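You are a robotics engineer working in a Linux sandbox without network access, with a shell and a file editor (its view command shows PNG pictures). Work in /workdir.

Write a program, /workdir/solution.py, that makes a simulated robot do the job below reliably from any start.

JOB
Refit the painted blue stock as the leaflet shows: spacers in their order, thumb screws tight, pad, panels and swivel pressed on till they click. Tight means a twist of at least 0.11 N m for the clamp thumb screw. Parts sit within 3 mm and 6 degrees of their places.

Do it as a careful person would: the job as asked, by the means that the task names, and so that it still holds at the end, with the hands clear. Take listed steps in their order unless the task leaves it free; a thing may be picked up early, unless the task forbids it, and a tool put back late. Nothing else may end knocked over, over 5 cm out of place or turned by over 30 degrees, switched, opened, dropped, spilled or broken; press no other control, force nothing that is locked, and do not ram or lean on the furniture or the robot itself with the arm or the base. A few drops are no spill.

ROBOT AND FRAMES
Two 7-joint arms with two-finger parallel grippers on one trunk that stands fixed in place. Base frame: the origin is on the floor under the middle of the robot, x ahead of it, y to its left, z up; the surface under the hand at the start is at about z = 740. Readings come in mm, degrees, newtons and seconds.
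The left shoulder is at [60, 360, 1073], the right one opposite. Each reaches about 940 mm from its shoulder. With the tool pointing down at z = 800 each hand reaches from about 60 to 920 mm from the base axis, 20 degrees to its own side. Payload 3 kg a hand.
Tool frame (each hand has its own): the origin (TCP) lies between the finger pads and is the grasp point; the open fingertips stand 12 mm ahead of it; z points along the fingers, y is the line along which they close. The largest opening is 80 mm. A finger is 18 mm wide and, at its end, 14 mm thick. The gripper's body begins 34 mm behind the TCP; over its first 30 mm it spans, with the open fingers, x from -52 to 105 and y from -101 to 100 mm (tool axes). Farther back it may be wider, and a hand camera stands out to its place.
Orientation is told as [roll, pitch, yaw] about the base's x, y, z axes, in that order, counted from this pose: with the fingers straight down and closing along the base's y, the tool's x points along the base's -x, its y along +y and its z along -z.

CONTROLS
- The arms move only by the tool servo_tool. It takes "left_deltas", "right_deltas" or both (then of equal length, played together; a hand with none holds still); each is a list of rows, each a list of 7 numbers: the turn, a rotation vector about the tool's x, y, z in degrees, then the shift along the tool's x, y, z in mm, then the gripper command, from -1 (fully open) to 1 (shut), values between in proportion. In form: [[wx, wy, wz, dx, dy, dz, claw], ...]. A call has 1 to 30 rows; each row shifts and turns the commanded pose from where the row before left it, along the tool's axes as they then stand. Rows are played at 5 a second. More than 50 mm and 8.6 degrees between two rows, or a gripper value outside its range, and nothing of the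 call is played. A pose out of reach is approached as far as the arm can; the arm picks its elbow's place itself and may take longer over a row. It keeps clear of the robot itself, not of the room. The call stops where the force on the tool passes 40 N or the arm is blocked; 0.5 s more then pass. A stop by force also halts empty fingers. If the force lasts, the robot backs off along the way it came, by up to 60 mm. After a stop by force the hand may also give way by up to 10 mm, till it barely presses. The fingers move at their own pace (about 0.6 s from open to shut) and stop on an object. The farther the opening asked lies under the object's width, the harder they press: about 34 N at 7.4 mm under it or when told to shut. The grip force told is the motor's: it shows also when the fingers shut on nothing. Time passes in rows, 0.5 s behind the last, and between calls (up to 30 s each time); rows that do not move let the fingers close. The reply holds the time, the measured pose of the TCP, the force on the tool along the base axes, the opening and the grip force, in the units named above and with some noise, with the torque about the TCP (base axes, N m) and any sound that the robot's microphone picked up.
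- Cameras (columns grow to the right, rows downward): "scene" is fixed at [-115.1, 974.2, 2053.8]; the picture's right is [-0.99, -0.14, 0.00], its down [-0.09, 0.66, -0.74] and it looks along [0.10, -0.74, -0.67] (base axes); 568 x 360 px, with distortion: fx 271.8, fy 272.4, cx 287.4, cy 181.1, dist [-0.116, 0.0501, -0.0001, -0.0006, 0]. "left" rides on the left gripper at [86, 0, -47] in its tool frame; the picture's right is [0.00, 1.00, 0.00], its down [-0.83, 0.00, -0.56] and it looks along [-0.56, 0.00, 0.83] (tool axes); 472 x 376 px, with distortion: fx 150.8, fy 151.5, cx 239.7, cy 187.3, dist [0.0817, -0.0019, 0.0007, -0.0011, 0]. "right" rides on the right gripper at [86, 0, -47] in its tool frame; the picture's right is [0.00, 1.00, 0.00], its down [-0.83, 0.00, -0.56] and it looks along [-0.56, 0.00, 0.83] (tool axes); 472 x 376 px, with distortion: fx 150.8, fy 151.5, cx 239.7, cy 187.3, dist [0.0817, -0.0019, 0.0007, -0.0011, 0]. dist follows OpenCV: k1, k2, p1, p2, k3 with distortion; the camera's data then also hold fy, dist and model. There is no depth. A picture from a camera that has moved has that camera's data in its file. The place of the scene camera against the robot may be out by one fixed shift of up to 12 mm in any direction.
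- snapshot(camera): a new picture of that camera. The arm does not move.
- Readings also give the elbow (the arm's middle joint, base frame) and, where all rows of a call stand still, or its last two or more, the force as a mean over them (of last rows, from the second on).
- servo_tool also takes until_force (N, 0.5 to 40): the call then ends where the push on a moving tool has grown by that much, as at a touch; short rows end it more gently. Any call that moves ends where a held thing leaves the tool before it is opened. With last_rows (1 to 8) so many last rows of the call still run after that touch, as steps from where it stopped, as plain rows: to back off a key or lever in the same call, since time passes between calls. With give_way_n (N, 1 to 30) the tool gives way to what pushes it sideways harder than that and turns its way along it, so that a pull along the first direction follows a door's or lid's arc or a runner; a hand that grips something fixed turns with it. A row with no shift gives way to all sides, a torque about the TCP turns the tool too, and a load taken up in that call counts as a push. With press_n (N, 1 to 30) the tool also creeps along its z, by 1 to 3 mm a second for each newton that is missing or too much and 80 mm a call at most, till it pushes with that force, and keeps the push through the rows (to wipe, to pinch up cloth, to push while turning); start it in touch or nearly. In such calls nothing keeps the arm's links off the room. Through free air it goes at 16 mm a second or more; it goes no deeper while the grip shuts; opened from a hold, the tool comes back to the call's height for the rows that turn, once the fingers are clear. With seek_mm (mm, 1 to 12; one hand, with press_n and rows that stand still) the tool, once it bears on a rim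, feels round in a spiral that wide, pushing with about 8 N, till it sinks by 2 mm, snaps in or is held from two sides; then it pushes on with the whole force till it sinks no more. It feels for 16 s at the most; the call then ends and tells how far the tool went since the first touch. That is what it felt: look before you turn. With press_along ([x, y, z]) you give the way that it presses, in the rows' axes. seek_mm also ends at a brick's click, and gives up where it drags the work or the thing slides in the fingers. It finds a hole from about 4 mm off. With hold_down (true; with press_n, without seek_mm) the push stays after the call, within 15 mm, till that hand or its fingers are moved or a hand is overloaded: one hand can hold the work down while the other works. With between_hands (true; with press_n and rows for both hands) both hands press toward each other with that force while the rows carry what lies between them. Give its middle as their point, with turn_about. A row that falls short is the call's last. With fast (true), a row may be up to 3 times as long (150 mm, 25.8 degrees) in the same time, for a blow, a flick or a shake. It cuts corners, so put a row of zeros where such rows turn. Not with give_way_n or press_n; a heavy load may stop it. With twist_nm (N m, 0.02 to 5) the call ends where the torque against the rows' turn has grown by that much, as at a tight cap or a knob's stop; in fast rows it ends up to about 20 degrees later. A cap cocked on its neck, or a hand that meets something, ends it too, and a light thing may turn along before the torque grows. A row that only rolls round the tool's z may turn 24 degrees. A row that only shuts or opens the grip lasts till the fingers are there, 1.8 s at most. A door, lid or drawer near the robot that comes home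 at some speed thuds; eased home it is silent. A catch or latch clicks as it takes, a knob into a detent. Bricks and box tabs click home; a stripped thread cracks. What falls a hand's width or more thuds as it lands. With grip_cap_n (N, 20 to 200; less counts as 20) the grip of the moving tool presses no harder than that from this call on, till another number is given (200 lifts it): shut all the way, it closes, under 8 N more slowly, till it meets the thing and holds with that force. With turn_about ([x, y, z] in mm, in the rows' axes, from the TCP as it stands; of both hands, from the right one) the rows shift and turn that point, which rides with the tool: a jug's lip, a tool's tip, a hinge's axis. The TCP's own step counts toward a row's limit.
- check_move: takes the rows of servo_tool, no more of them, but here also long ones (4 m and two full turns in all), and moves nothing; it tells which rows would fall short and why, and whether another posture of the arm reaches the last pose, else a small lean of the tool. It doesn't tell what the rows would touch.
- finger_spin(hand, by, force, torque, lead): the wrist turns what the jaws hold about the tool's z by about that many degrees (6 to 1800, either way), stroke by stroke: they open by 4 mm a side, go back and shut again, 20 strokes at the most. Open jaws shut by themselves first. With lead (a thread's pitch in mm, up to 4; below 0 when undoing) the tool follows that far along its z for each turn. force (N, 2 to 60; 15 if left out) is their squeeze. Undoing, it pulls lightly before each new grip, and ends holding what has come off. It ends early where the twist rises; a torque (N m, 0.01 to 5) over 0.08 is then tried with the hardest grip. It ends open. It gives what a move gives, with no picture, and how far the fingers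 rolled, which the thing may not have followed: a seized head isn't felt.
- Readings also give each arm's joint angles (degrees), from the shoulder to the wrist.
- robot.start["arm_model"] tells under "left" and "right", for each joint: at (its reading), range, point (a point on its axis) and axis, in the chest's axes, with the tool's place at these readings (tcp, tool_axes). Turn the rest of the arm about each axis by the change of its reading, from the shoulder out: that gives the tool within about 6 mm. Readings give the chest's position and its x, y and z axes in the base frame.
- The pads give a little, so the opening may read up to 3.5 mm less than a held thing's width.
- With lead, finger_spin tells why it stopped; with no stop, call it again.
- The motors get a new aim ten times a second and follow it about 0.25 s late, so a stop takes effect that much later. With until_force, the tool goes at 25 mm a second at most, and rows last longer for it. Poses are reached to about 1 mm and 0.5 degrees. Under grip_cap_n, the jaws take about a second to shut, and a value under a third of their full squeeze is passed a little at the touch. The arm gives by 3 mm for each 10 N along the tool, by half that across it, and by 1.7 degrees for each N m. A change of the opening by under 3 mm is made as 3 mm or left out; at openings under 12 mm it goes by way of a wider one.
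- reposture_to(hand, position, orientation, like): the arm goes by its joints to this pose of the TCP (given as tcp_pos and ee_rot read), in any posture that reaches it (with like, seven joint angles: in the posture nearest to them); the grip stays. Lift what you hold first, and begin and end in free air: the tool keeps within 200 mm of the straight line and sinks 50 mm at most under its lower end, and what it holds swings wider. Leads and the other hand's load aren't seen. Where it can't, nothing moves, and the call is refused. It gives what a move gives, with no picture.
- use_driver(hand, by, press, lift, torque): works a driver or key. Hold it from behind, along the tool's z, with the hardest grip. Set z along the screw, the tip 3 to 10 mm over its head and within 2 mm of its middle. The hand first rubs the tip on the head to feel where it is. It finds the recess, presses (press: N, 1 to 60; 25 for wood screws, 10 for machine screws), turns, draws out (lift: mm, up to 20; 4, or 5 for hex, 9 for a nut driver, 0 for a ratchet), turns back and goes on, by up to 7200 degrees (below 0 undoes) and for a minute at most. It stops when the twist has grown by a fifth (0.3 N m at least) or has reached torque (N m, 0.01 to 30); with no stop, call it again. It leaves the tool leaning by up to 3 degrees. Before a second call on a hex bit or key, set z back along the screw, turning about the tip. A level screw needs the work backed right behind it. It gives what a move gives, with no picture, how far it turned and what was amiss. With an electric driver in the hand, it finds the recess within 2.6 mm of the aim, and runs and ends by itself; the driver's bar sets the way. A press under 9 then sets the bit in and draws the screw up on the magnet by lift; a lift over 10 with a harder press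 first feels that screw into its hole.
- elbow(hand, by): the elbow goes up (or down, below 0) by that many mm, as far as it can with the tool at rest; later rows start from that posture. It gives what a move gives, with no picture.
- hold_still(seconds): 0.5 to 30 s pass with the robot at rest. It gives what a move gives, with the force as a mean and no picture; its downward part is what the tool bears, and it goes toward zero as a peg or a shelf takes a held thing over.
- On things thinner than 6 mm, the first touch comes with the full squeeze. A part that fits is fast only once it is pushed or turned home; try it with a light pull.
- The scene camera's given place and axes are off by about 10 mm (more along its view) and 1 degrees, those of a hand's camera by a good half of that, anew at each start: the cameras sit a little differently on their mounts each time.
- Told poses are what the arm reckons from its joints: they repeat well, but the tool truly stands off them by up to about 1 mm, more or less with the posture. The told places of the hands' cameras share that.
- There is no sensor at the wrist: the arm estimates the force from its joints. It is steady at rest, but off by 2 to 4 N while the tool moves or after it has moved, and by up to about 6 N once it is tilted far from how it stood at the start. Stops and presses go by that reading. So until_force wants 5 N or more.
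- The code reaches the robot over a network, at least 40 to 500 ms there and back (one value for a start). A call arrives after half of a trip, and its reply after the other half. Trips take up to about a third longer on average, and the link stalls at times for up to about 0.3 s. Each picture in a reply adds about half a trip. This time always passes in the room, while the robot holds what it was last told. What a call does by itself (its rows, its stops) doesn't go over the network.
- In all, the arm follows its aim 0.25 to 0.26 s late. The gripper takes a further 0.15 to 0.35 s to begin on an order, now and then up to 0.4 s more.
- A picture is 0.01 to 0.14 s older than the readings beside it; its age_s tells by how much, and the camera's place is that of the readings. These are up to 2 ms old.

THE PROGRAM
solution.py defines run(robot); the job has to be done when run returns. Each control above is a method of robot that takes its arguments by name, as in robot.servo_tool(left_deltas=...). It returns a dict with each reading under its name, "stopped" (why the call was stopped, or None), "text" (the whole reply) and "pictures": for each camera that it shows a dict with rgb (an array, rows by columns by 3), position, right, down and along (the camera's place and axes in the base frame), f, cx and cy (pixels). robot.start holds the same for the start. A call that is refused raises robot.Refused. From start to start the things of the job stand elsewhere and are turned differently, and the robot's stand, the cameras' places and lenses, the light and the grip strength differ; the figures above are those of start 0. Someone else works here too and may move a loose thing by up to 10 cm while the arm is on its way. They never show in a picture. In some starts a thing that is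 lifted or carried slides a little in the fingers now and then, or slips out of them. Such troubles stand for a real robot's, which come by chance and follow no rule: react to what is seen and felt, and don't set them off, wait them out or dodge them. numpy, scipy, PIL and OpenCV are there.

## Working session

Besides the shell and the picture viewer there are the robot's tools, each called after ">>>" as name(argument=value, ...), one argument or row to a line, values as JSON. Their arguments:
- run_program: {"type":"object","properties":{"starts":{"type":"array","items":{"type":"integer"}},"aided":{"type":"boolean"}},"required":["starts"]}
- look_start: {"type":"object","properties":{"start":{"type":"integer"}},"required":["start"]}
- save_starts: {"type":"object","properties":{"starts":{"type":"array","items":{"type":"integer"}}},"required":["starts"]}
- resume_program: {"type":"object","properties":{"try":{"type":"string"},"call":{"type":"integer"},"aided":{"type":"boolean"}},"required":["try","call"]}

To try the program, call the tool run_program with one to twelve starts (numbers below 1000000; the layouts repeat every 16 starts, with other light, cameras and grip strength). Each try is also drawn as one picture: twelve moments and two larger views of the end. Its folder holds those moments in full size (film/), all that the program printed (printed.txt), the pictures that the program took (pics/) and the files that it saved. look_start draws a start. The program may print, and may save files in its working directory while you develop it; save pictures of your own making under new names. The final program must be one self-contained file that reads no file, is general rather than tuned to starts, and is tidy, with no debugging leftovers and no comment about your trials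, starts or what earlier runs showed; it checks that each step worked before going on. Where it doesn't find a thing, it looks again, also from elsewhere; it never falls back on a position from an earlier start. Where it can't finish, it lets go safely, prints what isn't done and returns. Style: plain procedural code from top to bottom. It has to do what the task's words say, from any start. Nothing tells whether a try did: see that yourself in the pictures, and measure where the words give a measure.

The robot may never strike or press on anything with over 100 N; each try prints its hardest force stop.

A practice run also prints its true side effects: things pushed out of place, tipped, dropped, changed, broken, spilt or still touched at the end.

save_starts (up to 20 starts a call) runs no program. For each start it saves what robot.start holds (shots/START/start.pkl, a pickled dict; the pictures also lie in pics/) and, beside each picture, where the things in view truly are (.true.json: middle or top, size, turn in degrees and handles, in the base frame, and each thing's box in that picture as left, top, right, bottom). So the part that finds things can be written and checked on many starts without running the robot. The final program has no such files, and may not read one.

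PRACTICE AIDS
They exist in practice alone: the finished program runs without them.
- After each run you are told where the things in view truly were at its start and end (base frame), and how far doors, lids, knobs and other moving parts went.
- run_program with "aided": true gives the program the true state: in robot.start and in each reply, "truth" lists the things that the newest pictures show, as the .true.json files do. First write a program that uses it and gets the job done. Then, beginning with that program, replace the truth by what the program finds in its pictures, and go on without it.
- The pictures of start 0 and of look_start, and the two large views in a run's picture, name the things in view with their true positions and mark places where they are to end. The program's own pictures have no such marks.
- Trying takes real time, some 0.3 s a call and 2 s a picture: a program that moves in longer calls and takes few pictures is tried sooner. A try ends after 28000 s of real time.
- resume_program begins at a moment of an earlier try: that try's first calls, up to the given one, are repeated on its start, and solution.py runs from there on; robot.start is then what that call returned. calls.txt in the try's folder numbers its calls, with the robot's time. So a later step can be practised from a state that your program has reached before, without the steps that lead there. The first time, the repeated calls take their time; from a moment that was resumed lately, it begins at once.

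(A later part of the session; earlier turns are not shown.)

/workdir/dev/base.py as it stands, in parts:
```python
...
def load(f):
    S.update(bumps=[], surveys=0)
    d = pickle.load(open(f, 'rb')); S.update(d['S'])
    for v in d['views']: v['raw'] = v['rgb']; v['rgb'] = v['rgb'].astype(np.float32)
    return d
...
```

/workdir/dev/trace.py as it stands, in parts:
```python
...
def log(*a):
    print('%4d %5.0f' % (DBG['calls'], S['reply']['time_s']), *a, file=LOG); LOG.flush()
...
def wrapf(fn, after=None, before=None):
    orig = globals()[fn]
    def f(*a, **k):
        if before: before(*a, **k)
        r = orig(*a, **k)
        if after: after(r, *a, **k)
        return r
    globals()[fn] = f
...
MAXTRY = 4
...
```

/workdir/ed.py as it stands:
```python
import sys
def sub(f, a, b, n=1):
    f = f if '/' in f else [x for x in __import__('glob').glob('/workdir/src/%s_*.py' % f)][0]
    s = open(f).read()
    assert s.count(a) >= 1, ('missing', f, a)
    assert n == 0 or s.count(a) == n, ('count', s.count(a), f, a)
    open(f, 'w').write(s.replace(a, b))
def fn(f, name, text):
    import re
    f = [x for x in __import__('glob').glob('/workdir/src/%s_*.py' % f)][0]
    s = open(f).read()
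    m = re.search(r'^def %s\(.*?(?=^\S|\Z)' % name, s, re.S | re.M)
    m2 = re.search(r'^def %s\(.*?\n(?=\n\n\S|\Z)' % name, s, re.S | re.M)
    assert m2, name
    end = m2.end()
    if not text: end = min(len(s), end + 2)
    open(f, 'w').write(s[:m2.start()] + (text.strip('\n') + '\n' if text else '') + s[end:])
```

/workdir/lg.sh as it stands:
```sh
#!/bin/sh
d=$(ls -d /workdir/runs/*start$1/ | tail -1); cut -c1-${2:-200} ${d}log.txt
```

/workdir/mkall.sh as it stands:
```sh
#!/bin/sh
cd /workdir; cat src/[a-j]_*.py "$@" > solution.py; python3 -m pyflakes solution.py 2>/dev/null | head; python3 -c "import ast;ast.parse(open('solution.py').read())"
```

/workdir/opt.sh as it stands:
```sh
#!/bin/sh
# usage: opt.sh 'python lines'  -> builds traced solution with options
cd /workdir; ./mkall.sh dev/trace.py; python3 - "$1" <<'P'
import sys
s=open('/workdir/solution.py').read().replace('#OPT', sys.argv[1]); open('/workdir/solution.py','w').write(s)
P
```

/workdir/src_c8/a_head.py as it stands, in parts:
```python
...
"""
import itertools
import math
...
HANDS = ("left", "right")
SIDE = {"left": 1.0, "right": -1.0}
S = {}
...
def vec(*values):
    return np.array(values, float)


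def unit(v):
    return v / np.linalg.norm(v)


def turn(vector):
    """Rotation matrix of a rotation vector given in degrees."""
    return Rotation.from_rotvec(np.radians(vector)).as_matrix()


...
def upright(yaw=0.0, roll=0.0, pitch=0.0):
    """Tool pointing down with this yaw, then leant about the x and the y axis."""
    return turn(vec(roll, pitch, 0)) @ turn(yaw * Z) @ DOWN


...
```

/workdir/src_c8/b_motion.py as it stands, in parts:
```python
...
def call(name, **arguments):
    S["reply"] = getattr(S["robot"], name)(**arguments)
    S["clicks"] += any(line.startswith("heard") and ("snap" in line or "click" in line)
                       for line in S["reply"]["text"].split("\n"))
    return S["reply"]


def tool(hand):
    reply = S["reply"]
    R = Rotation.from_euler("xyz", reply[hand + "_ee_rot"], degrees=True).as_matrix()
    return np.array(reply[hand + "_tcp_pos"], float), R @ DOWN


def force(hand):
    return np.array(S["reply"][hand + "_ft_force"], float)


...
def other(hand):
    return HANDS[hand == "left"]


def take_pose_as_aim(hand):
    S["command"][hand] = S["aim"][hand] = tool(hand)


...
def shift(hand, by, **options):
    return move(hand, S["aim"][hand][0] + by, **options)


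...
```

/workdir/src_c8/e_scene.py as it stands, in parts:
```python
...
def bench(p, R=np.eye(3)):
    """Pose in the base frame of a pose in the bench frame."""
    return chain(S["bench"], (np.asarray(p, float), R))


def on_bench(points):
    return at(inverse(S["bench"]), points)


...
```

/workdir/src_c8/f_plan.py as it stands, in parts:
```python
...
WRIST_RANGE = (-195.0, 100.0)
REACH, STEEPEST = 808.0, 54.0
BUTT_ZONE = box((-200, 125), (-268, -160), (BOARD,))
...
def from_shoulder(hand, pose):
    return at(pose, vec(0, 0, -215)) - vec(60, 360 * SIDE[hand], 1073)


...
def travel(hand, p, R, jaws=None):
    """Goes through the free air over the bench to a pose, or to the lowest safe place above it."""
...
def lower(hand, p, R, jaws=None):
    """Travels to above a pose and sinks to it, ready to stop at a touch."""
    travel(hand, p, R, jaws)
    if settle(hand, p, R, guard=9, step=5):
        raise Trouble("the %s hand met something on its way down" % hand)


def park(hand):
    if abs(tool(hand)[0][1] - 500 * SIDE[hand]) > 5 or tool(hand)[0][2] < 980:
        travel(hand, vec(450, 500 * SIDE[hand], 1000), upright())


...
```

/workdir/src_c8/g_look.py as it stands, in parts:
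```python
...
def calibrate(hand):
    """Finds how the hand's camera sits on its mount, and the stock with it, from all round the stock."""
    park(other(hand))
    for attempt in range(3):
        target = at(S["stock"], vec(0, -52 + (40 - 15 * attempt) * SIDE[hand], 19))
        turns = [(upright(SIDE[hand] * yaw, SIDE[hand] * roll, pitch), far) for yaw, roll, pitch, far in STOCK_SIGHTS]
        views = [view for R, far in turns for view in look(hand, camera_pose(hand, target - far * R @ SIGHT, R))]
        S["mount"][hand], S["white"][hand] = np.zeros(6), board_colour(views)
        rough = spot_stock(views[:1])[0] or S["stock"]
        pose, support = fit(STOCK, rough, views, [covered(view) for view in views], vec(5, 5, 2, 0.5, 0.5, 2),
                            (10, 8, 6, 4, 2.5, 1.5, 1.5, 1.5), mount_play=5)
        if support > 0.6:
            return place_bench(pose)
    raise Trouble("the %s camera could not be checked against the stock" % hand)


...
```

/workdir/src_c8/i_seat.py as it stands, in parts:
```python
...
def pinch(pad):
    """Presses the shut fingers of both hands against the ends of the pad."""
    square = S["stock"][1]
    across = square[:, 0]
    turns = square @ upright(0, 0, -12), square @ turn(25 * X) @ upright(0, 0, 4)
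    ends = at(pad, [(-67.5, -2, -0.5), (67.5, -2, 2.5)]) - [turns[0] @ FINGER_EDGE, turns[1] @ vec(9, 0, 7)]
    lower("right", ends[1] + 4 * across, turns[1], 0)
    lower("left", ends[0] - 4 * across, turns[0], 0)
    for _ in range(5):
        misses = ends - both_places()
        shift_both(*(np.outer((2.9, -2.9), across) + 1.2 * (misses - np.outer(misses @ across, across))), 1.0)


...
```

View /workdir/runs/053_start17/film.png

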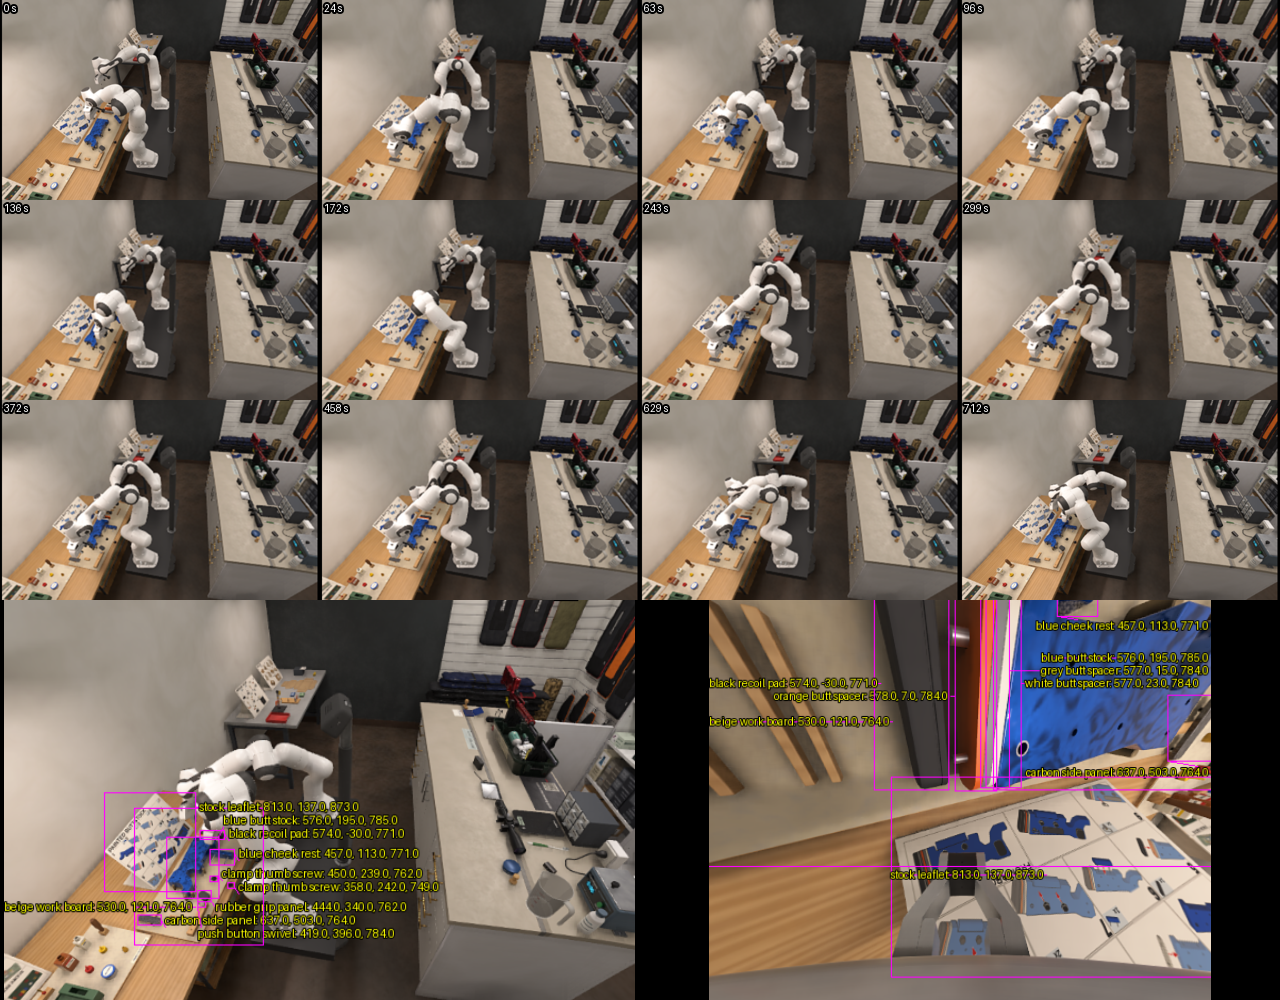

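```bash
cd /workdir && python3 - <<'P'
import pickle,glob
for d in ['053_start17','048_start1','053_start20','045_start4']:
    for f in sorted(glob.glob('runs/%s/state*.pkl'%d))[:7]:
        r=pickle.load(open(f,'rb'))['reply']
        print(d,f[-8:-4],r['left_tcp_pos'],r['left_joint angles'],r['left_elbow'],'|',r['right_joint angles'],r['right_elbow'])
P
cat > /tmp/opt.txt <<'P'
RESUME='/workdir/runs/053_start17/state0363.pkl';MAXTRY=1
def both_log(r,*a):
    q=S['reply']; log('  both', on_bench(tool('left')[0]), q['left_ee_rot'], force('left'), q['left_joint angles'], q['left_elbow'], '| R', on_bench(tool('right')[0]), force('right'), q['right_elbow'])
wrapf('shift_both', None, both_log)
wrapf('withdraw', None, lambda: (both_log(0), log(S['reply']['text'])))
P
./opt.sh "$(cat /tmp/opt.txt)"
```

```text
053_start17 0083 [450.0, 499.6, 999.3] [-30.6, -17.7, 11.0, 148.9, 4.5, 48.6, -23.4] [51.9, 336.9, 1398.9] | [-4.1, 9.9, 21.4, 129.3, 1.1, 56.0, 16.8] [192.0, -339.0, 1371.1]
053_start17 0224 [448.3, 500.1, 1000.0] [-71.0, -27.5, 50.9, 148.0, 26.8, 53.2, -40.2] [88.1, 244.9, 1377.1] | [23.0, 49.0, 21.1, 74.9, -18.3, 59.3, 46.9] [313.9, -220.0, 1222.0]
053_start17 0294 [448.6, 500.2, 1000.0] [-70.8, -27.3, 50.7, 148.0, 26.5, 53.2, -40.0] [88.0, 245.9, 1378.0] | [23.1, 49.5, 21.4, 74.1, -18.8, 59.8, 46.9] [314.9, -218.0, 1220.1]
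053_start17 0363 [448.6, 500.4, 1000.2] [-70.6, -27.2, 50.4, 148.0, 26.3, 53.1, -39.9] [87.0, 247.1, 1377.9] | [22.7, 49.6, 21.8, 74.2, -18.8, 59.6, 46.9] [316.2, -219.9, 1220.0]
053_start17 0433 [502.9, -33.1, 818.5] [-80.7, -49.3, 125.2, 119.1, 57.8, 34.5, 7.3] [83.1, 81.9, 1243.0] | [-17.4, 47.2, 46.7, 104.5, -13.4, 34.5, 27.2] [335.9, -382.9, 1246.1]
053_start17 0487 [489.1, 26.8, 850.7] [-0.8, 23.7, 36.5, 131.4, -46.2, 27.2, 73.3] [249.0, 314.1, 1335.9] | [-117.7, -47.8, 133.0, 97.1, 69.8, 61.5, -16.9] [240.0, -146.8, 1243.0]
053_start17 0537 [489.8, 33.8, 854.1] [-87.3, -29.0, 129.9, 133.3, 37.4, 23.8, 13.8] [113.9, 158.0, 1324.0] | [-116.0, -49.3, 130.2, 97.1, 71.9, 63.7, -17.9] [237.0, -141.0, 1239.0]
048_start1 0054 [507.9, 179.5, 915.7] [-15.7, 2.0, 35.3, 145.3, -124.6, 18.0, -40.5] [147.9, 334.9, 1386.1] | [-18.3, -17.7, -1.7, 149.2, -0.4, 48.3, -19.7] [42.0, -357.0, 1399.1]
048_start1 0185 [450.6, 499.9, 1000.3] [-72.5, -27.9, 52.5, 147.6, 27.2, 53.5, -40.4] [91.0, 241.9, 1375.9] | [22.9, 49.0, 21.4, 75.1, -18.7, 59.3, 47.4] [314.1, -220.1, 1222.0]
048_start1 0254 [450.4, 499.8, 1000.5] [-72.2, -27.8, 52.2, 147.6, 27.0, 53.5, -40.3] [91.0, 241.9, 1375.9] | [22.8, 49.3, 21.7, 74.8, -18.9, 59.1, 47.3] [315.0, -220.2, 1220.9]
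048_start1 0300 [450.5, 500.0, 1000.3] [-72.1, -27.7, 52.1, 147.6, 26.9, 53.4, -40.2] [90.9, 242.9, 1376.0] | [11.8, 29.9, 22.4, 112.1, -16.7, 40.5, 44.3] [272.1, -283.0, 1309.0]
048_start1 0402 [449.9, 499.8, 999.9] [-79.1, -32.7, 58.6, 147.1, 33.4, 56.2, -45.2] [104.0, 215.0, 1361.8] | [22.0, 49.6, 23.0, 74.5, -20.1, 59.8, 47.8] [317.1, -222.1, 1220.0]
048_start1 0536 [448.6, 499.4, 999.0] [-73.8, -29.1, 53.6, 147.9, 29.3, 54.0, -42.0] [93.0, 235.0, 1372.9] | [30.8, 47.4, 10.3, 75.1, -9.0, 58.2, 42.6] [299.9, -200.0, 1227.1]
048_start1 0644 [647.9, 65.5, 888.4] [-107.1, -48.1, 124.5, 99.6, 46.3, 58.2, -0.1] [203.1, 124.8, 1249.0] | [-7.1, -17.7, -12.6, 148.8, -5.0, 48.4, -15.7] [39.2, -376.1, 1399.1]
053_start20 0083 [449.9, 500.2, 1000.0] [-38.7, -18.4, 18.9, 148.7, 8.0, 49.1, -26.0] [57.1, 322.8, 1397.0] | [-3.2, 9.6, 20.6, 129.5, 1.4, 55.9, 16.4] [190.0, -338.3, 1372.2]
053_start20 0180 [450.6, 500.2, 999.6] [-143.9, 29.8, 124.6, 147.5, -30.2, 54.4, 3.3] [6.0, 483.9, 1370.2] | [25.3, 48.3, 17.7, 75.2, -15.4, 58.6, 45.3] [310.1, -214.0, 1225.0]
053_start20 0252 [450.6, 500.4, 999.5] [-143.6, 30.0, 124.4, 147.4, -30.5, 54.5, 3.4] [5.8, 484.9, 1370.0] | [25.7, 48.5, 17.5, 74.7, -15.2, 59.1, 45.3] [308.9, -213.1, 1223.8]
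053_start20 0315 [450.6, 500.2, 999.5] [-143.4, 30.2, 124.2, 147.4, -30.7, 54.6, 3.6] [4.9, 486.2, 1370.1] | [25.4, 48.6, 17.7, 74.8, -15.0, 58.8, 45.1] [309.9, -213.9, 1223.1]
053_start20 0462 [450.9, 500.4, 1000.8] [-131.5, 41.8, 114.4, 145.6, -43.3, 62.7, 13.3] [-6.0, 548.0, 1331.0] | [31.8, 47.4, 8.7, 74.9, -7.5, 58.4, 41.6] [298.0, -198.2, 1227.1]
053_start20 0543 [647.2, 65.9, 887.6] [-18.5, 46.5, 53.4, 100.2, -44.0, 56.4, 52.2] [330.1, 381.0, 1255.0] | [-5.6, -18.0, -14.2, 149.0, -5.8, 48.8, -15.1] [35.9, -377.9, 1398.0]
053_start20 0658 [648.8, 214.4, 887.4] [2.0, 24.4, 12.4, 114.9, -7.7, 41.4, 19.1] [263.0, 335.0, 1328.0] | [-5.7, -17.9, -14.1, 148.9, -5.7, 48.7, -15.2] [37.1, -377.9, 1398.0]
045_start4 0054 [508.1, 178.5, 917.2] [-17.3, 1.9, 36.9, 145.3, -125.0, 17.6, -40.4] [148.1, 335.0, 1387.0] | [-16.3, -17.3, -3.3, 148.6, -1.4, 48.9, -18.7] [44.1, -360.1, 1398.9]
045_start4 0186 [448.1, 499.6, 999.2] [-144.8, 29.8, 125.3, 147.8, -29.6, 54.3, 3.0] [4.1, 482.0, 1371.1] | [23.1, 48.6, 21.0, 75.1, -18.2, 59.6, 46.8] [313.0, -220.3, 1223.9]
045_start4 0257 [448.4, 499.8, 999.1] [-144.4, 30.0, 125.0, 147.7, -29.9, 54.4, 3.2] [4.0, 483.1, 1370.1] | [22.7, 48.8, 21.6, 75.1, -18.7, 59.3, 47.1] [314.2, -220.9, 1222.9]
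045_start4 0294 [448.3, 499.9, 998.9] [-144.3, 30.1, 124.8, 147.8, -30.0, 54.5, 3.3] [4.0, 484.0, 1370.0] | [12.2, 30.0, 22.1, 111.5, -17.3, 41.8, 44.6] [273.0, -282.1, 1308.1]
045_start4 0360 [448.0, 499.6, 999.0] [-144.1, 30.3, 124.7, 147.8, -30.3, 54.6, 3.5] [2.9, 484.9, 1369.0] | [22.8, 48.8, 21.5, 75.0, -18.7, 59.5, 47.1] [314.2, -220.0, 1223.0]
045_start4 0514 [451.8, 499.3, 1001.3] [-63.5, -23.7, 43.8, 147.9, 20.6, 51.5, -35.5] [79.0, 270.2, 1386.1] | [30.4, 47.4, 10.8, 74.7, -9.3, 58.8, 42.5] [300.0, -201.1, 1226.9]
045_start4 0602 [646.3, 175.0, 887.8] [-25.7, 34.9, 46.4, 111.3, -33.8, 48.1, 39.1] [291.0, 405.0, 1299.0] | [-7.7, -17.9, -12.2, 148.9, -5.1, 48.8, -16.0] [38.1, -375.0, 1399.1]
```

>>> resume_program(
  try="053_start17",
  call=363,
  aided=true,
)

```text
start 17: the program ran to its end; ended at 1375 s after 590 calls; force stops 0; side effects: none; picture: runs/054_start17/film.png
truly, at the start (base frame, mm): white butt spacer middle [585.0, -214.0, 771.0], turned 0.0 degrees; grey butt spacer middle [585.0, -109.0, 771.0], turned 0.0 degrees; orange butt spacer middle [585.0, -162.0, 771.0], turned 0.0 degrees; blue cheek rest middle [417.0, -43.0, 771.0], turned 140.0 degrees; black recoil pad middle [585.0, -268.0, 771.0], turned 0.0 degrees; clamp thumb screw middle [358.0, 242.0, 749.0], turned -129.0 degrees; clamp thumb screw middle [474.0, 115.0, 765.0], turned -51.0 degrees; carbon side panel middle [637.0, 502.0, 764.0], turned -179.0 degrees; rubber grip panel middle [444.0, 339.0, 762.0], turned 69.0 degrees; push button swivel middle [419.0, 395.0, 784.0], turned 0.0 degrees; blue butt stock middle [576.0, 193.0, 785.0], turned -90.0 degrees; beige work board middle [530.0, 120.0, 764.0], turned -90.0 degrees;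 stock leaflet middle [813.0, 137.0, 873.0], turned -89.0 degrees
truly, at the end (base frame, mm): white butt spacer middle [573.0, 22.0, 784.0], turned -1.0 degrees; grey butt spacer middle [573.0, 14.0, 784.0], turned -1.0 degrees; orange butt spacer middle [573.0, 6.0, 784.0], turned -1.0 degrees; blue cheek rest middle [536.0, 120.0, 785.0], turned -92.0 degrees; black recoil pad middle [573.0, -11.0, 785.0], turned -1.0 degrees; clamp thumb screw middle [547.0, 81.0, 808.0], turned -13.0 degrees; clamp thumb screw middle [549.0, 159.0, 808.0], turned -171.0 degrees; carbon side panel middle [599.0, 145.0, 805.0], turned 89.0 degrees; rubber grip panel middle [602.0, 291.0, 806.0], turned 89.0 degrees; push button swivel middle [605.0, 49.0, 815.0], turned -92.0 degrees; blue butt stock middle [576.0, 194.0, 785.0], turned -91.0 degrees; beige work board middle [530.0, 121.0, 764.0], turned -90.0 degrees; stock leaflet middle [813.0, 137.0, 873.0], turned -89.0 degrees
done
```

```bash
cd /workdir && ./lg.sh 17 260 | head -44; cat runs/053_start17/printed.txt | head; grep -o "stopped in row 3 (left.*" runs/053_start17/log.txt
```

```text
 363   414 PART recoil pad real 140
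 375   421    stock [  1.6   0.8 782.8] yaw -0.1 err [ 0.9 -1.2 -2.2] yaw 0.0
 387   430    fit recoil pad score 0.71 at [  10.6 -461.1  770.6] yaw 0.1 tilt 0.4 | err [ 1.1 -1.1 -0.4] true yaw 0.0 tilt 90 pics [4]
 388   430   pick right recoil pad cost 13.5 lean [-0.4  0.1] yaw 0 at [ 0.  0. 20.] cant 0
 393   436    picked w 24.7
 397   446      feel right [ -0.  -0. -21.] went 14.5 at [   2.3 -224.9  791.3] F [-1.6  0.9  1.6] stop
 398   447      press right 12 at [   2.5 -224.8  791. ] F [-4.   0.6 10.2]
 414   460    fit recoil pad score 0.44 at [   2.9 -225.1  770.4] yaw -0.3 tilt 0.2 | err [ 1.2 -1.1 -0.6] true yaw 0.0 tilt 90 pics [8]
 422   474   both [ -79.8 -226.4  780.2] [-0.3, -12.3, -0.1] [-0.5 -1.3  1.3] [-84.2, -51.1, 131.6, 118.7, 61.0, 28.7, 6.3] [93.0, 74.9, 1229.1] | R [  83.5 -230.   778.5] [-0.8 -0.6  0.3] [356.1, -344.0, 1210.2]
 423   476   both [ -76.9 -226.8  780.5] [-0.3, -12.3, -0.1] [-0.9 -1.2 -0.1] [-84.5, -51.3, 131.6, 118.3, 60.9, 28.9, 6.2] [95.0, 74.9, 1228.0] | R [  80.4 -230.3  778.2] [-0.1 -0.6  0.5] [356.1, -344.9, 1211.1]
 424   477   both [ -75.5 -226.9  780.1] [-0.3, -12.1, -0.1] [-5.1 -0.8 -0.2] [-84.8, -51.4, 131.6, 118.0, 60.8, 29.3, 6.1] [96.1, 73.9, 1227.0] | R [  79.4 -230.6  779.3] [ 3.2 -0.3 -0.3] [355.1, -344.8, 1213.0]
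 425   479   both [ -74.6 -227.5  779.4] [-0.3, -11.9, -0.2] [-9.3 -1.3 -0.2] [-85.1, -51.6, 131.7, 117.7, 60.8, 29.6, 6.0] [97.2, 73.9, 1226.1] | R [  78.9 -230.4  779.4] [ 7.6 -0.3 -0.2] [354.1, -345.1, 1213.9]
 426   481   both [ -73.7 -227.3  780.6] [-0.3, -11.6, -0.3] [-15.3  -2.4  -1.6] [-85.2, -51.5, 131.5, 117.5, 60.6, 30.0, 5.9] [98.0, 74.1, 1227.0] | R [  78.5 -230.9  779.6] [13.6 -0.1 -0.4] [354.0, -344.9, 1215.0]
 427   483      pinched L [ -73.5 -227.6  779.4] [-21.7  -1.5  -0.6] R [  77.9 -230.9  779. ] [19.9 -0.9  0. ]
 427   483   both [ -73.5 -227.6  779.4] [-0.3, -11.4, -0.4] [-21.7  -1.5  -0.6] [-85.4, -51.6, 131.6, 117.3, 60.6, 30.3, 5.8] [99.1, 73.9, 1226.1] | R [  77.9 -230.9  779. ] [19.9 -0.9  0. ] [361.0, -374.0, 1198.2]
 428   484   both [ -73.5 -227.6  779.4] [-0.3, -11.4, -0.4] [-21.7  -1.6  -0.5] [-85.4, -51.6, 131.6, 117.3, 60.6, 30.3, 5.8] [99.1, 73.9, 1226.1] | R [  77.9 -230.9  779. ] [19.9 -0.8  0. ] [361.0, -374.0, 1198.2]
 429   486   both [ -73.3 -227.7  778.6] [-0.3, -11.3, -0.4] [-22.2  -1.4  -0.4] [-85.5, -51.7, 131.7, 117.2, 60.7, 30.3, 5.7] [99.1, 73.9, 1226.1] | R [  78.  -230.7  778.8] [19.8 -1.7  2.4] [361.0, -373.1, 1198.0]
 430   487   both [ -74.2 -227.8  776.4] [-0.2, -11.4, -0.3] [-21.9  -2.9  -0.5] [-85.5, -51.9, 131.9, 117.2, 60.9, 30.0, 5.8] [99.1, 73.0, 1224.1] | R [  78.7 -230.5  778.2] [20.3 -1.5  4.5] [362.1, -373.0, 1197.0]
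 431   489   both [ -75.1 -228.1  774.8] [-0.2, -11.3, -0.4] [-24.6  -2.5  -0.7] [-85.6, -52.0, 132.1, 117.2, 61.0, 30.0, 5.7] [99.1, 73.0, 1224.1] | R [  79.6 -230.8  778.4] [22.3 -0.9  3.9] [362.1, -373.0, 1197.0]
 432   490   both [ -75.4 -228.1  773.5] [-0.2, -11.3, -0.4] [-23.6  -2.2  -0.8] [-85.7, -52.2, 132.3, 117.1, 61.2, 29.9, 5.6] [99.9, 72.9, 1222.9] | R [  79.4 -230.7  778.6] [21.9 -1.   4.3] [362.1, -373.0, 1197.0]
 433   492   both [ -75.2 -228.2  772.9] [-0.2, -11.4, -0.4] [-23.6  -1.8   0.5] [-85.7, -52.2, 132.4, 117.1, 61.3, 29.8, 5.5] [100.0, 72.0, 1223.0] | R [  79.4 -230.7  778.7] [21.5 -1.   4.8] [362.1, -373.0, 1197.0]
 434   493      creep [-0. -0. -1.] L [ -75.2 -228.2  772.9] [-24.9  -0.9   4.6] R [  79.4 -230.7  778.7] [21.8 -1.1  4.5]
 434   493   both [ -75.2 -228.2  772.9] [-0.3, -11.5, -0.4] [-24.9  -0.9   4.6] [-85.7, -52.3, 132.4, 117.1, 61.4, 29.7, 5.6] [100.2, 72.2, 1221.9] | R [  79.4 -230.7  778.7] [21.8 -1.1  4.5] [362.1, -373.0, 1197.0]
 435   495   both [ -74.9 -222.5  783. ] [-0.2, -11.3, -0.5] [-24.1  -2.9  -2.9] [-84.9, -50.9, 131.1, 118.4, 60.7, 30.2, 5.2] [96.8, 76.0, 1230.0] | R [  79.7 -226.3  789.9] [22.  -1.3 -0.3] [359.0, -372.1, 1203.9]
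 436   496   both [ -74.5 -223.4  786.7] [-0.2, -11.3, -0.4] [-25.6  -1.7  -2.7] [-84.6, -50.7, 130.6, 118.4, 60.2, 30.7, 5.7] [96.1, 76.8, 1231.9] | R [  80.3 -226.4  793. ] [22.9 -1.1 -1. ] [358.0, -371.1, 1205.0]
 437   498   both [ -75.  -223.1  786.6] [-0.2, -11.3, -0.4] [-25.4  -1.8  -2.1] [-84.5, -50.6, 130.6, 118.5, 60.2, 30.6, 5.6] [96.1, 76.8, 1231.9] | R [  80.  -225.2  791.9] [23.3 -1.4  0.1] [359.1, -371.0, 1205.1]
 438   499   both [ -74.8 -223.1  786.7] [-0.2, -11.3, -0.4] [-24.7  -2.   -2.1] [-84.5, -50.6, 130.6, 118.5, 60.3, 30.6, 5.6] [96.1, 76.8, 1231.9] | R [  80.2 -225.4  792.2] [22.7 -1.3 -0.1] [359.1, -371.0, 1205.1]
 439   500   both [ -74.9 -221.8  786.8] [-0.2, -11.3, -0.4] [-24.3  -2.2  -3.2] [-84.5, -50.5, 130.5, 118.7, 60.3, 30.5, 5.4] [95.8, 77.0, 1233.1] | R [  79.9 -223.8  791.9] [22.4 -1.8  0.1] [358.8, -370.2, 1204.0]
 440   502   both [ -74.5 -220.4  786.1] [-0.2, -11.3, -0.4] [-24.6  -2.4  -3.1] [-84.6, -50.5, 130.6, 118.8, 60.5, 30.4, 5.1] [95.8, 77.0, 1233.1] | R [  80.1 -222.6  792.7] [22.8 -2.   0.1] [359.0, -369.0, 1204.1]
 441   503   both [ -74.4 -219.1  786.6] [-0.2, -11.3, -0.4] [-25.4  -3.   -2.8] [-84.6, -50.3, 130.6, 119.0, 60.5, 30.3, 5.0] [96.1, 77.9, 1233.0] | R [  80.2 -221.   792.8] [22.9 -1.5  0.2] [359.0, -368.0, 1203.9]
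 442   505   both [ -74.8 -218.3  786.9] [-0.3, -11.4, -0.4] [-24.5  -4.   -2.2] [-84.7, -50.2, 130.6, 119.2, 60.7, 30.2, 4.7] [97.1, 77.9, 1234.1] | R [  80.1 -220.6  792.5] [21.3 -5.   2.2] [359.0, -368.0, 1203.9]
 443   506   both [ -74.5 -216.6  787.1] [-0.3, -11.3, -0.4] [-25.1  -3.   -1.9] [-84.7, -50.1, 130.5, 119.4, 60.7, 30.2, 4.6] [97.0, 79.0, 1234.9] | R [  80.2 -218.5  793. ] [22.  -2.5  1.7] [359.0, -367.0, 1203.0]
 444   508   both [ -74.8 -215.4  786.9] [-0.2, -11.3, -0.4] [-24.3  -2.6  -1.5] [-84.7, -50.0, 130.6, 119.6, 60.8, 30.1, 4.5] [97.0, 79.0, 1234.9] | R [  79.7 -216.7  792.8] [23.  -1.9  2.5] [359.9, -369.0, 1201.0]
 445   509   both [ -75.  -213.1  786.3] [-0.3, -11.3, -0.4] [-24.5  -2.5  -1.4] [-84.8, -49.9, 130.6, 119.8, 61.0, 29.9, 4.1] [96.9, 79.0, 1236.1] | R [  79.7 -215.2  792.9] [23.5 -2.1  0.6] [361.1, -368.2, 1201.2]
 446   510   both [ -75.  -212.2  786.8] [-0.2, -11.3, -0.4] [-24.9  -2.3  -0.3] [-84.7, -49.8, 130.5, 120.0, 61.0, 29.9, 4.0] [96.9, 79.0, 1236.1] | R [  79.9 -214.5  792.6] [23.2 -3.   1.9] [361.0, -367.0, 1200.0]
 447   512   both [ -74.9 -210.7  786.2] [-0.2, -11.3, -0.4] [-24.1  -2.7  -1.4] [-84.8, -49.8, 130.6, 120.1, 61.1, 29.8, 3.8] [97.0, 80.0, 1236.1] | R [  79.9 -212.2  792.6] [23.  -3.2  2.3] [361.0, -366.0, 1200.1]
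 448   513      creep [ 0.  1. -0.] L [ -74.9 -208.8  786.3] [-25.1  -2.6  -1.6] R [  79.8 -211.   792.9] [23.1 -1.7  0.8]
 448   513   both [ -74.9 -208.8  786.3] [-0.2, -11.3, -0.4] [-25.1  -2.6  -1.6] [-84.8, -49.6, 130.6, 120.4, 61.2, 29.7, 3.4] [98.0, 80.2, 1237.0] | R [  79.8 -211.   792.9] [23.1 -1.7  0.8] [361.1, -365.0, 1200.1]
 465   531    fit recoil pad score 0.60 at [   3.3 -205.9  783.6] yaw 1.3 tilt 0.6 | err [ 0.7 -0.9 -1.4] true yaw 1.0 tilt 90 pics [11]
 473   542      feel right [ 0.  22.2 -0.2] went 11.8 at [   3.6 -228.9  794.6] F [-2.1 -3.3  0.1] stop
 478   550      feel left [ -0.  -0. -12.] went 4.7 at [ -4.8  18.2 816.5] F [ 0.6 -2.2  0.2] stop
 479   551      press left 25 at [ -4.7  18.3 816.4] F [-7.3  1.9 26.4]
 480   552      press right 16 at [   4.  -228.1  794. ] F [ -2.9 -17.4   1. ]
 481   552       heard: snap
trying again: the two hands were stopped
trying again: the left arm does not reach
trying again: the left arm does not reach
trying again: the left arm does not reach
trying again: the left arm does not reach
stopped in row 3 (left hand): the force on the tool passed its limit at 40 N (the readings are from after the stop); the commanded pose is now the mea
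```

```bash
cd /workdir && cat > /tmp/opt.txt <<'P'
RESUME='/workdir/runs/053_start17/state0363.pkl'
def swivel(hand):
    sh=vec(60,360*SIDE[hand],1073); a=unit(from_shoulder(hand,tool(hand))); e=vec(*S['reply'][hand+'_elbow'])-sh
    up=unit(Z-a*a[2]); return SIDE[hand]*math.degrees(math.atan2(e@np.cross(up,a), e@up))
def show(tag):
    q=S['reply']
    for h in HANDS: log(tag,h,tool(h)[0],q[h+'_joint angles'],q[h+'_elbow'],'swivel %.0f'%swivel(h), force(h))
def EXP():
    show('start')
    r=call('elbow',hand='left',by=300); log(r['text'][:200].replace('\n',' ')); show('raised')
    r=call('elbow',hand='right',by=300); show('raised')
    square=S['stock'][1]
    turns = square @ upright(0, 0, -12), square @ turn(25 * X) @ upright(0, 0, 4)
    travel('right', bench(vec(83,-230,850))[0], turns[1], 0); show('right there')
    travel('left', bench(vec(-80,-226,850))[0], turns[0], 0); show('left there')
    call('elbow',hand='left',by=300); show('raised left')
    call('elbow',hand='right',by=300); show('raised right')
    shift('left',-30*Z); show('lower'); shift('left',30*Z)
    park('left'); show('parked')
    call('elbow',hand='left',by=-20); show('lowered')
    call('reposture_to',hand='left',position=[450.,500.,1000.],orientation=[0.,0.,0.],like=[-143.9, 29.8, 124.6, 147.5, -30.2, 54.4, 3.3]); show('repostured'); take_pose_as_aim('left')
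    travel('left', bench(vec(-80,-226,850))[0], turns[0], 0); show('left there')
P
./opt.sh "$(cat /tmp/opt.txt)"
```

```text
(no output)
```

>>> resume_program(
  try="053_start17",
  call=363,
  aided=true,
)

```text
start 17: the program ran to its end; ended at 437 s after 12 calls; force stops 0; side effects: none; picture: runs/055_start17/film.png
truly, at the start (base frame, mm): white butt spacer middle [585.0, -214.0, 771.0], turned 0.0 degrees; grey butt spacer middle [585.0, -109.0, 771.0], turned 0.0 degrees; orange butt spacer middle [585.0, -162.0, 771.0], turned 0.0 degrees; blue cheek rest middle [417.0, -43.0, 771.0], turned 140.0 degrees; black recoil pad middle [585.0, -268.0, 771.0], turned 0.0 degrees; clamp thumb screw middle [358.0, 242.0, 749.0], turned -129.0 degrees; clamp thumb screw middle [474.0, 115.0, 765.0], turned -51.0 degrees; carbon side panel middle [637.0, 502.0, 764.0], turned -179.0 degrees; rubber grip panel middle [444.0, 339.0, 762.0], turned 69.0 degrees; push button swivel middle [419.0, 395.0, 784.0], turned 0.0 degrees; blue butt stock middle [576.0, 193.0, 785.0], turned -90.0 degrees; beige work board middle [530.0, 120.0, 764.0], turned -90.0 degrees; stock leaflet middle [813.0, 137.0, 873.0], turned -89.0 degrees
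truly, at the end (base frame, mm): white butt spacer middle [577.0, 23.0, 784.0], turned 0.0 degrees; grey butt spacer middle [577.0, 15.0, 784.0], turned 0.0 degrees; orange butt spacer middle [578.0, 7.0, 784.0], turned 0.0 degrees; blue cheek rest middle [457.0, 113.0, 771.0], turned 0.0 degrees; clamp thumb screw middle [358.0, 242.0, 749.0], turned -129.0 degrees; clamp thumb screw middle [450.0, 238.0, 762.0], turned 7.0 degrees; carbon side panel middle [637.0, 503.0, 764.0], turned -179.0 degrees; rubber grip panel middle [444.0, 340.0, 762.0], turned 69.0 degrees; push button swivel middle [419.0, 395.0, 784.0], turned 0.0 degrees; beige work board middle [530.0, 121.0, 764.0], turned -90.0 degrees; stock leaflet middle [813.0, 137.0, 873.0], turned -89.0 degrees; blue butt stock middle [576.0, 195.0, 785.0], turned -90.0 degrees
```

```bash
cd /workdir && ./lg.sh 17 220
```

```text
 363   414 start left [ 448.6  500.4 1000.2] [-70.6, -27.2, 50.4, 148.0, 26.3, 53.1, -39.9] [87.0, 247.1, 1377.9] swivel -22 [ 0.2 -2.  -1.2]
 363   414 start right [647.6  99.3 886.9] [22.7, 49.6, 21.8, 74.2, -18.8, 59.6, 46.9] [316.2, -219.9, 1220.0] swivel 19 [-0.9 -2.   0.1]
 364   416 time_s: 415.5 left_tcp_pos: [448.5, 500.9, 1000.0] left_ee_rot: [-0.1, -0.1, 0.1] left_ft_force: [0.4, -1.1, -0.4] left_moment: [0.14, 0.07, -0.08] left_grip_width: 42.7 left_grasp_force: 0.1 left_joi
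 364   416 raised left [ 448.5  500.9 1000. ] [-52.5, -20.9, 32.6, 148.8, 14.7, 49.9, -31.0] [66.2, 295.0, 1393.2] swivel -12 [ 0.4 -1.1 -0.4]
 364   416 raised right [647.7  99.4 886.8] [22.7, 49.6, 21.8, 74.2, -18.8, 59.7, 46.9] [315.9, -219.8, 1220.2] swivel 19 [-0.7 -1.8 -0.3]
 365   417 raised left [ 448.7  500.6 1000.1] [-52.5, -20.9, 32.7, 148.8, 14.8, 49.9, -31.1] [66.2, 295.0, 1393.2] swivel -12 [ 0.9 -1.2 -0.2]
 365   417 raised right [647.7  99.2 886.8] [28.1, 48.2, 13.9, 74.4, -11.7, 58.7, 43.5] [305.9, -205.9, 1224.0] swivel 12 [-0.8 -0.5 -0.4]
 366   419 right there left [448.8 500.9 999.7] [-52.5, -20.8, 32.7, 148.8, 14.7, 49.8, -31.1] [66.8, 295.1, 1393.1] swivel -12 [ 0.  -0.2 -1. ]
 366   419 right there right [658.  -35.5 850.4] [-1.8, 41.5, 29.7, 102.4, 8.7, 34.9, 12.7] [324.0, -328.0, 1261.9] swivel 18 [-1.8 -0.9  0.5]
 367   423 left there left [496.4 -31.8 850.6] [-91.4, -33.0, 136.6, 124.6, 31.0, 25.3, 24.2] [122.0, 138.9, 1306.0] swivel -25 [ 0.4 -0.7 -1.4]
 367   423 left there right [658.2 -35.8 850.4] [-1.9, 41.5, 29.7, 102.4, 8.7, 34.9, 12.7] [324.0, -328.0, 1261.9] swivel 18 [-1.9 -0.4  1.1]
 368   424 raised left left [496.4 -31.7 850.2] [-105.3, -27.4, 149.7, 125.8, 12.3, 22.1, 37.2] [155.1, 169.9, 1321.1] swivel -15 [ 0.9 -2.  -0.6]
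 368   424 raised left right [658.2 -35.8 850.4] [-1.9, 41.5, 29.7, 102.4, 8.7, 34.9, 12.7] [324.0, -328.0, 1261.9] swivel 18 [-1.5 -0.4  1.5]
 369   426 raised right left [496.2 -31.7 850.1] [-105.2, -27.5, 149.6, 125.8, 12.3, 22.1, 37.2] [155.1, 169.9, 1321.1] swivel -15 [ 0.6 -1.9 -1.2]
 369   426 raised right right [658.2 -35.8 850.1] [6.0, 39.2, 21.1, 102.0, 18.7, 36.1, 6.5] [315.1, -302.8, 1269.2] swivel 10 [-2.  -1.8  1.3]
 370   427 lower left [494.5 -34.2 819.9] [-104.8, -32.2, 150.4, 125.0, 17.6, 18.8, 34.3] [158.1, 149.0, 1302.0] swivel -18 [-0.4 -1.  -0.7]
 370   427 lower right [658.1 -36.  849.9] [6.0, 39.2, 21.1, 102.0, 18.6, 36.1, 6.6] [315.1, -302.8, 1269.2] swivel 10 [-1.8 -2.   1. ]
 372   431 parked left [451.7 500.  999.7] [-137.1, 34.7, 118.6, 146.5, -36.1, 57.7, 7.7] [1.0, 512.8, 1355.0] swivel 31 [ 0.5 -4.  -2.6]
 372   431 parked right [658.4 -36.  850.1] [6.0, 39.2, 21.1, 101.9, 18.6, 36.1, 6.6] [315.1, -302.8, 1269.2] swivel 10 [-0.6 -1.4  0.7]
 373   432 lowered left [452.9 499.8 999.7] [-132.7, 39.3, 115.2, 145.8, -41.2, 60.8, 11.6] [-3.1, 538.0, 1340.0] swivel 37 [ 0.6 -2.3 -1.4]
 373   432 lowered right [658.3 -36.  850.2] [6.0, 39.2, 21.1, 102.0, 18.6, 36.1, 6.6] [315.1, -302.8, 1269.2] swivel 10 [-0.1 -0.9  1.2]
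 374   433 repostured left [449.9 499.6 999.7] [-140.7, 32.3, 121.8, 147.1, -33.2, 56.1, 5.6] [1.8, 498.0, 1362.9] swivel 28 [ 0.9 -2.4  0.9]
 374   433 repostured right [658.3 -35.8 850.1] [6.0, 39.2, 21.1, 101.9, 18.6, 36.1, 6.6] [315.1, -302.8, 1269.2] swivel 10 [-0.3 -1.2  0.9]
 375   437 left there left [496.  -32.1 851.3] [-102.6, -28.0, 147.2, 125.8, 15.7, 22.2, 34.5] [149.0, 164.9, 1318.8] swivel -17 [-0.7 -1.  -1.1]
 375   437 left there right [658.3 -35.9 850.2] [6.0, 39.2, 21.1, 102.0, 18.6, 36.1, 6.6] [315.1, -302.8, 1269.2] swivel 10 [-0.7 -1.8  1.2]
```

```bash
cd /workdir && cat > /tmp/e1.py <<'P'
import sys; sys.path.insert(0,'/workdir')
from ed import *
fn('f', 'park', '''def twist(hand):
    """How far the upper arm is turned round. It wanders over many moves, and brings the elbow near the trunk."""
    return abs(S["reply"][hand + "_joint angles"][2])


def park(hand):
    """Takes a hand to its own side, with the elbow up."""
    place = [450.0, 500.0 * SIDE[hand], 1000.0]
    if np.linalg.norm(tool(hand)[0] - place) > 10:
        travel(hand, place, upright())
    if twist(hand) > 15:
        with contextlib.suppress(S["robot"].Refused):
            call("reposture_to", hand=hand, position=place, orientation=[0.0, 0.0, 0.0], like=ELBOW_UP)
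        take_pose_as_aim(hand)


def take_over(hand):
    """Gives one hand the bench to itself."""
    park(other(hand))
    if twist(hand) > 70:
        park(hand)
''')
sub('f', '''REACH, STEEPEST''', '''ELBOW_UP = [-20.0, -17.0, 0.0, 149.0, 0.0, 48.0, -20.0]
REACH, STEEPEST''')
sub('a', 'import itertools', 'import contextlib\nimport itertools')
import glob,re
for f in 'ghij':
    f=glob.glob('/workdir/src/%s_*.py'%f)[0]; s=open(f).read(); print(f, s.count('park(other(hand))')); open(f,'w').write(s.replace('park(other(hand))','take_over(hand)'))
sub('i', '''    lower("right", ends[1]''', '''    take_over("right")
    lower("right", ends[1]''')
P
python3 /tmp/e1.py; grep -n "park(\|take_over(" src/*.py
cat > /tmp/opt.txt <<'P'
RESUME='/workdir/runs/053_start17/state0363.pkl'
def swivel(hand):
    sh=vec(60,360*SIDE[hand],1073); a=unit(from_shoulder(hand,tool(hand))); e=vec(*S['reply'][hand+'_elbow'])-sh
    up=unit(Z-a*a[2]); return SIDE[hand]*math.degrees(math.atan2(e@np.cross(up,a), e@up))
def show(tag,h='left'):
    q=S['reply']
    log(tag,h,tool(h)[0],q[h+'_joint angles'],q[h+'_elbow'],'swivel %.0f'%swivel(h), force(h))
def EXP():
    square=S['stock'][1]
    turns = square @ upright(0, 0, -12), square @ turn(25 * X) @ upright(0, 0, 4)
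    travel('right', bench(vec(83,-230,850))[0], turns[1], 0); show('right there','right')
    travel('left', bench(vec(-80,-226,850))[0], turns[0], 0); show('left there')
    for i in range(2):
        park('left'); show('parked'); log(S['reply']['text'][-200:])
        travel('left', bench(vec(-80,-226,850))[0], turns[0], 0); show('left there')
    travel('left', bench(vec(-80,-226,850))[0]+vec(0,50,0), turns[0], 0); show('left there')
    park('left');park('right'); show('parked','right')
    travel('right', bench(vec(83,-230,850))[0], turns[1], 0); show('right there','right')
P
./opt.sh "$(cat /tmp/opt.txt)"
```

```text
/workdir/src/g_look.py 2
/workdir/src/h_handle.py 2
/workdir/src/i_seat.py 1
/workdir/src/j_run.py 2
src/f_plan.py:160:def park(hand):
src/f_plan.py:171:def take_over(hand):
src/f_plan.py:173:    park(other(hand))
src/f_plan.py:175:        park(hand)
src/g_look.py:66:    take_over(hand)
src/g_look.py:112:        take_over(hand)
src/h_handle.py:86:    take_over(hand)
src/h_handle.py:122:            take_over(hand)
src/i_seat.py:83:            take_over(hand)
src/i_seat.py:100:    take_over("right")
src/i_seat.py:207:    park("left")
src/j_run.py:48:    take_over(hand)
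src/j_run.py:75:            take_over(hand)
src/j_run.py:84:    park("right")
```

>>> resume_program(
  try="053_start17",
  call=363,
  aided=true,
)

```text
start 17: the program ran to its end; ended at 452 s after 13 calls; force stops 0; side effects: none; picture: runs/056_start17/film.png
truly, at the start (base frame, mm): white butt spacer middle [585.0, -214.0, 771.0], turned 0.0 degrees; grey butt spacer middle [585.0, -109.0, 771.0], turned 0.0 degrees; orange butt spacer middle [585.0, -162.0, 771.0], turned 0.0 degrees; blue cheek rest middle [417.0, -43.0, 771.0], turned 140.0 degrees; black recoil pad middle [585.0, -268.0, 771.0], turned 0.0 degrees; clamp thumb screw middle [358.0, 242.0, 749.0], turned -129.0 degrees; clamp thumb screw middle [474.0, 115.0, 765.0], turned -51.0 degrees; carbon side panel middle [637.0, 502.0, 764.0], turned -179.0 degrees; rubber grip panel middle [444.0, 339.0, 762.0], turned 69.0 degrees; push button swivel middle [419.0, 395.0, 784.0], turned 0.0 degrees; blue butt stock middle [576.0, 193.0, 785.0], turned -90.0 degrees; beige work board middle [530.0, 120.0, 764.0], turned -90.0 degrees; stock leaflet middle [813.0, 137.0, 873.0], turned -89.0 degrees
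truly, at the end (base frame, mm): white butt spacer middle [577.0, 23.0, 784.0], turned 0.0 degrees; grey butt spacer middle [577.0, 15.0, 784.0], turned 0.0 degrees; orange butt spacer middle [578.0, 7.0, 784.0], turned 0.0 degrees; blue cheek rest middle [457.0, 113.0, 771.0], turned 0.0 degrees; clamp thumb screw middle [358.0, 242.0, 749.0], turned -129.0 degrees; clamp thumb screw middle [450.0, 238.0, 762.0], turned 7.0 degrees; carbon side panel middle [637.0, 503.0, 764.0], turned -179.0 degrees; rubber grip panel middle [444.0, 340.0, 762.0], turned 69.0 degrees; push button swivel middle [419.0, 395.0, 784.0], turned 0.0 degrees; stock leaflet middle [813.0, 137.0, 873.0], turned -89.0 degrees; beige work board middle [530.0, 121.0, 764.0], turned -90.0 degrees; blue butt stock middle [576.0, 195.0, 785.0], turned -90.0 degrees; brass rod guide middle [665.0, 645.0, 767.0], turned -90.0 degrees; patch tin middle [665.0, 740.0, 767.0], turned -90.0 degrees; wooden rod handle middle [810.0, 595.0, 811.0], turned -90.0 degrees; yellow spout cap middle [760.0, 665.0, 772.0], turned -90.0 degrees
```

```bash
cd /workdir && ./lg.sh 17 220
```

```text
 364   416 right there right [658.  -37.1 850.6] [-9.3, 44.7, 37.8, 102.6, -2.5, 34.6, 19.8] [333.0, -353.9, 1252.0] swivel 26 [-1.2 -0.2  1.1]
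 365   420 left there left [494.7 -32.8 849.3] [-76.1, -45.9, 120.9, 122.0, 54.7, 34.7, 9.8] [67.1, 94.1, 1262.0] swivel -43 [ 0.2 -0.4 -1.1]
 367   425 parked left [ 450.2  499.7 1000.3] [-19.1, -17.5, -0.6, 148.9, -0.2, 48.6, -19.6] [44.0, 356.0, 1399.1] swivel 0 [ 0.6 -1.8 -0.3]
 367   425 right_joint angles: [-9.3, 44.7, 37.8, 102.6, -2.5, 34.6, 19.8]
right_elbow: [333.0, -353.0, 1252.1]
chest position: [-0.1, 0.1, 1073.2]
chest axes: [[1.0, 0.0, 0.0], [0.0, 1.0, 0.0], [0.0, 0.0, 1.0]]
 369   431 left there left [494.8 -34.  849.8] [20.1, 25.7, 21.5, 123.9, -38.4, 26.9, 72.6] [242.7, 260.7, 1323.9] swivel 13 [ 1.3 -1.2 -1.6]
 370   434 parked left [448.8 500.1 999.4] [-20.6, -17.7, 0.7, 149.2, 0.4, 48.3, -20.1] [44.1, 352.7, 1399.0] swivel -0 [ 0.2 -2.4 -1.3]
 370   434 right_elbow: [333.0, -353.0, 1252.1]
left joints allow a turn about the tool's z of: [230.0, -180.0]
chest position: [-0.1, 0.1, 1073.2]
chest axes: [[1.0, 0.0, 0.0], [0.0, 1.0, 0.0], [0.0, 0.0, 1.0]]
 371   438 left there left [495.5 -32.4 850.3] [16.6, 26.3, 24.8, 123.7, -41.0, 27.9, 74.0] [247.9, 268.0, 1322.8] swivel 15 [ 0.1 -2.  -0.5]
 372   440 left there left [494.6  15.7 850.7] [12.5, 22.0, 24.1, 130.6, -40.8, 23.8, 70.9] [236.0, 286.0, 1338.2] swivel 13 [ 1.1 -2.1 -0.3]
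 375   448 parked right [ 449.8 -500.   999.5] [-19.1, -17.4, -0.6, 148.9, -0.3, 48.6, -19.3] [44.9, -356.0, 1399.0] swivel 0 [ 0.3 -1.2  1.4]
 376   452 right there right [657.8 -36.5 850.2] [8.4, 38.8, 18.4, 101.5, 21.2, 37.2, 4.9] [312.0, -296.0, 1269.9] swivel 8 [-3.2 -0.6  0.7]
```

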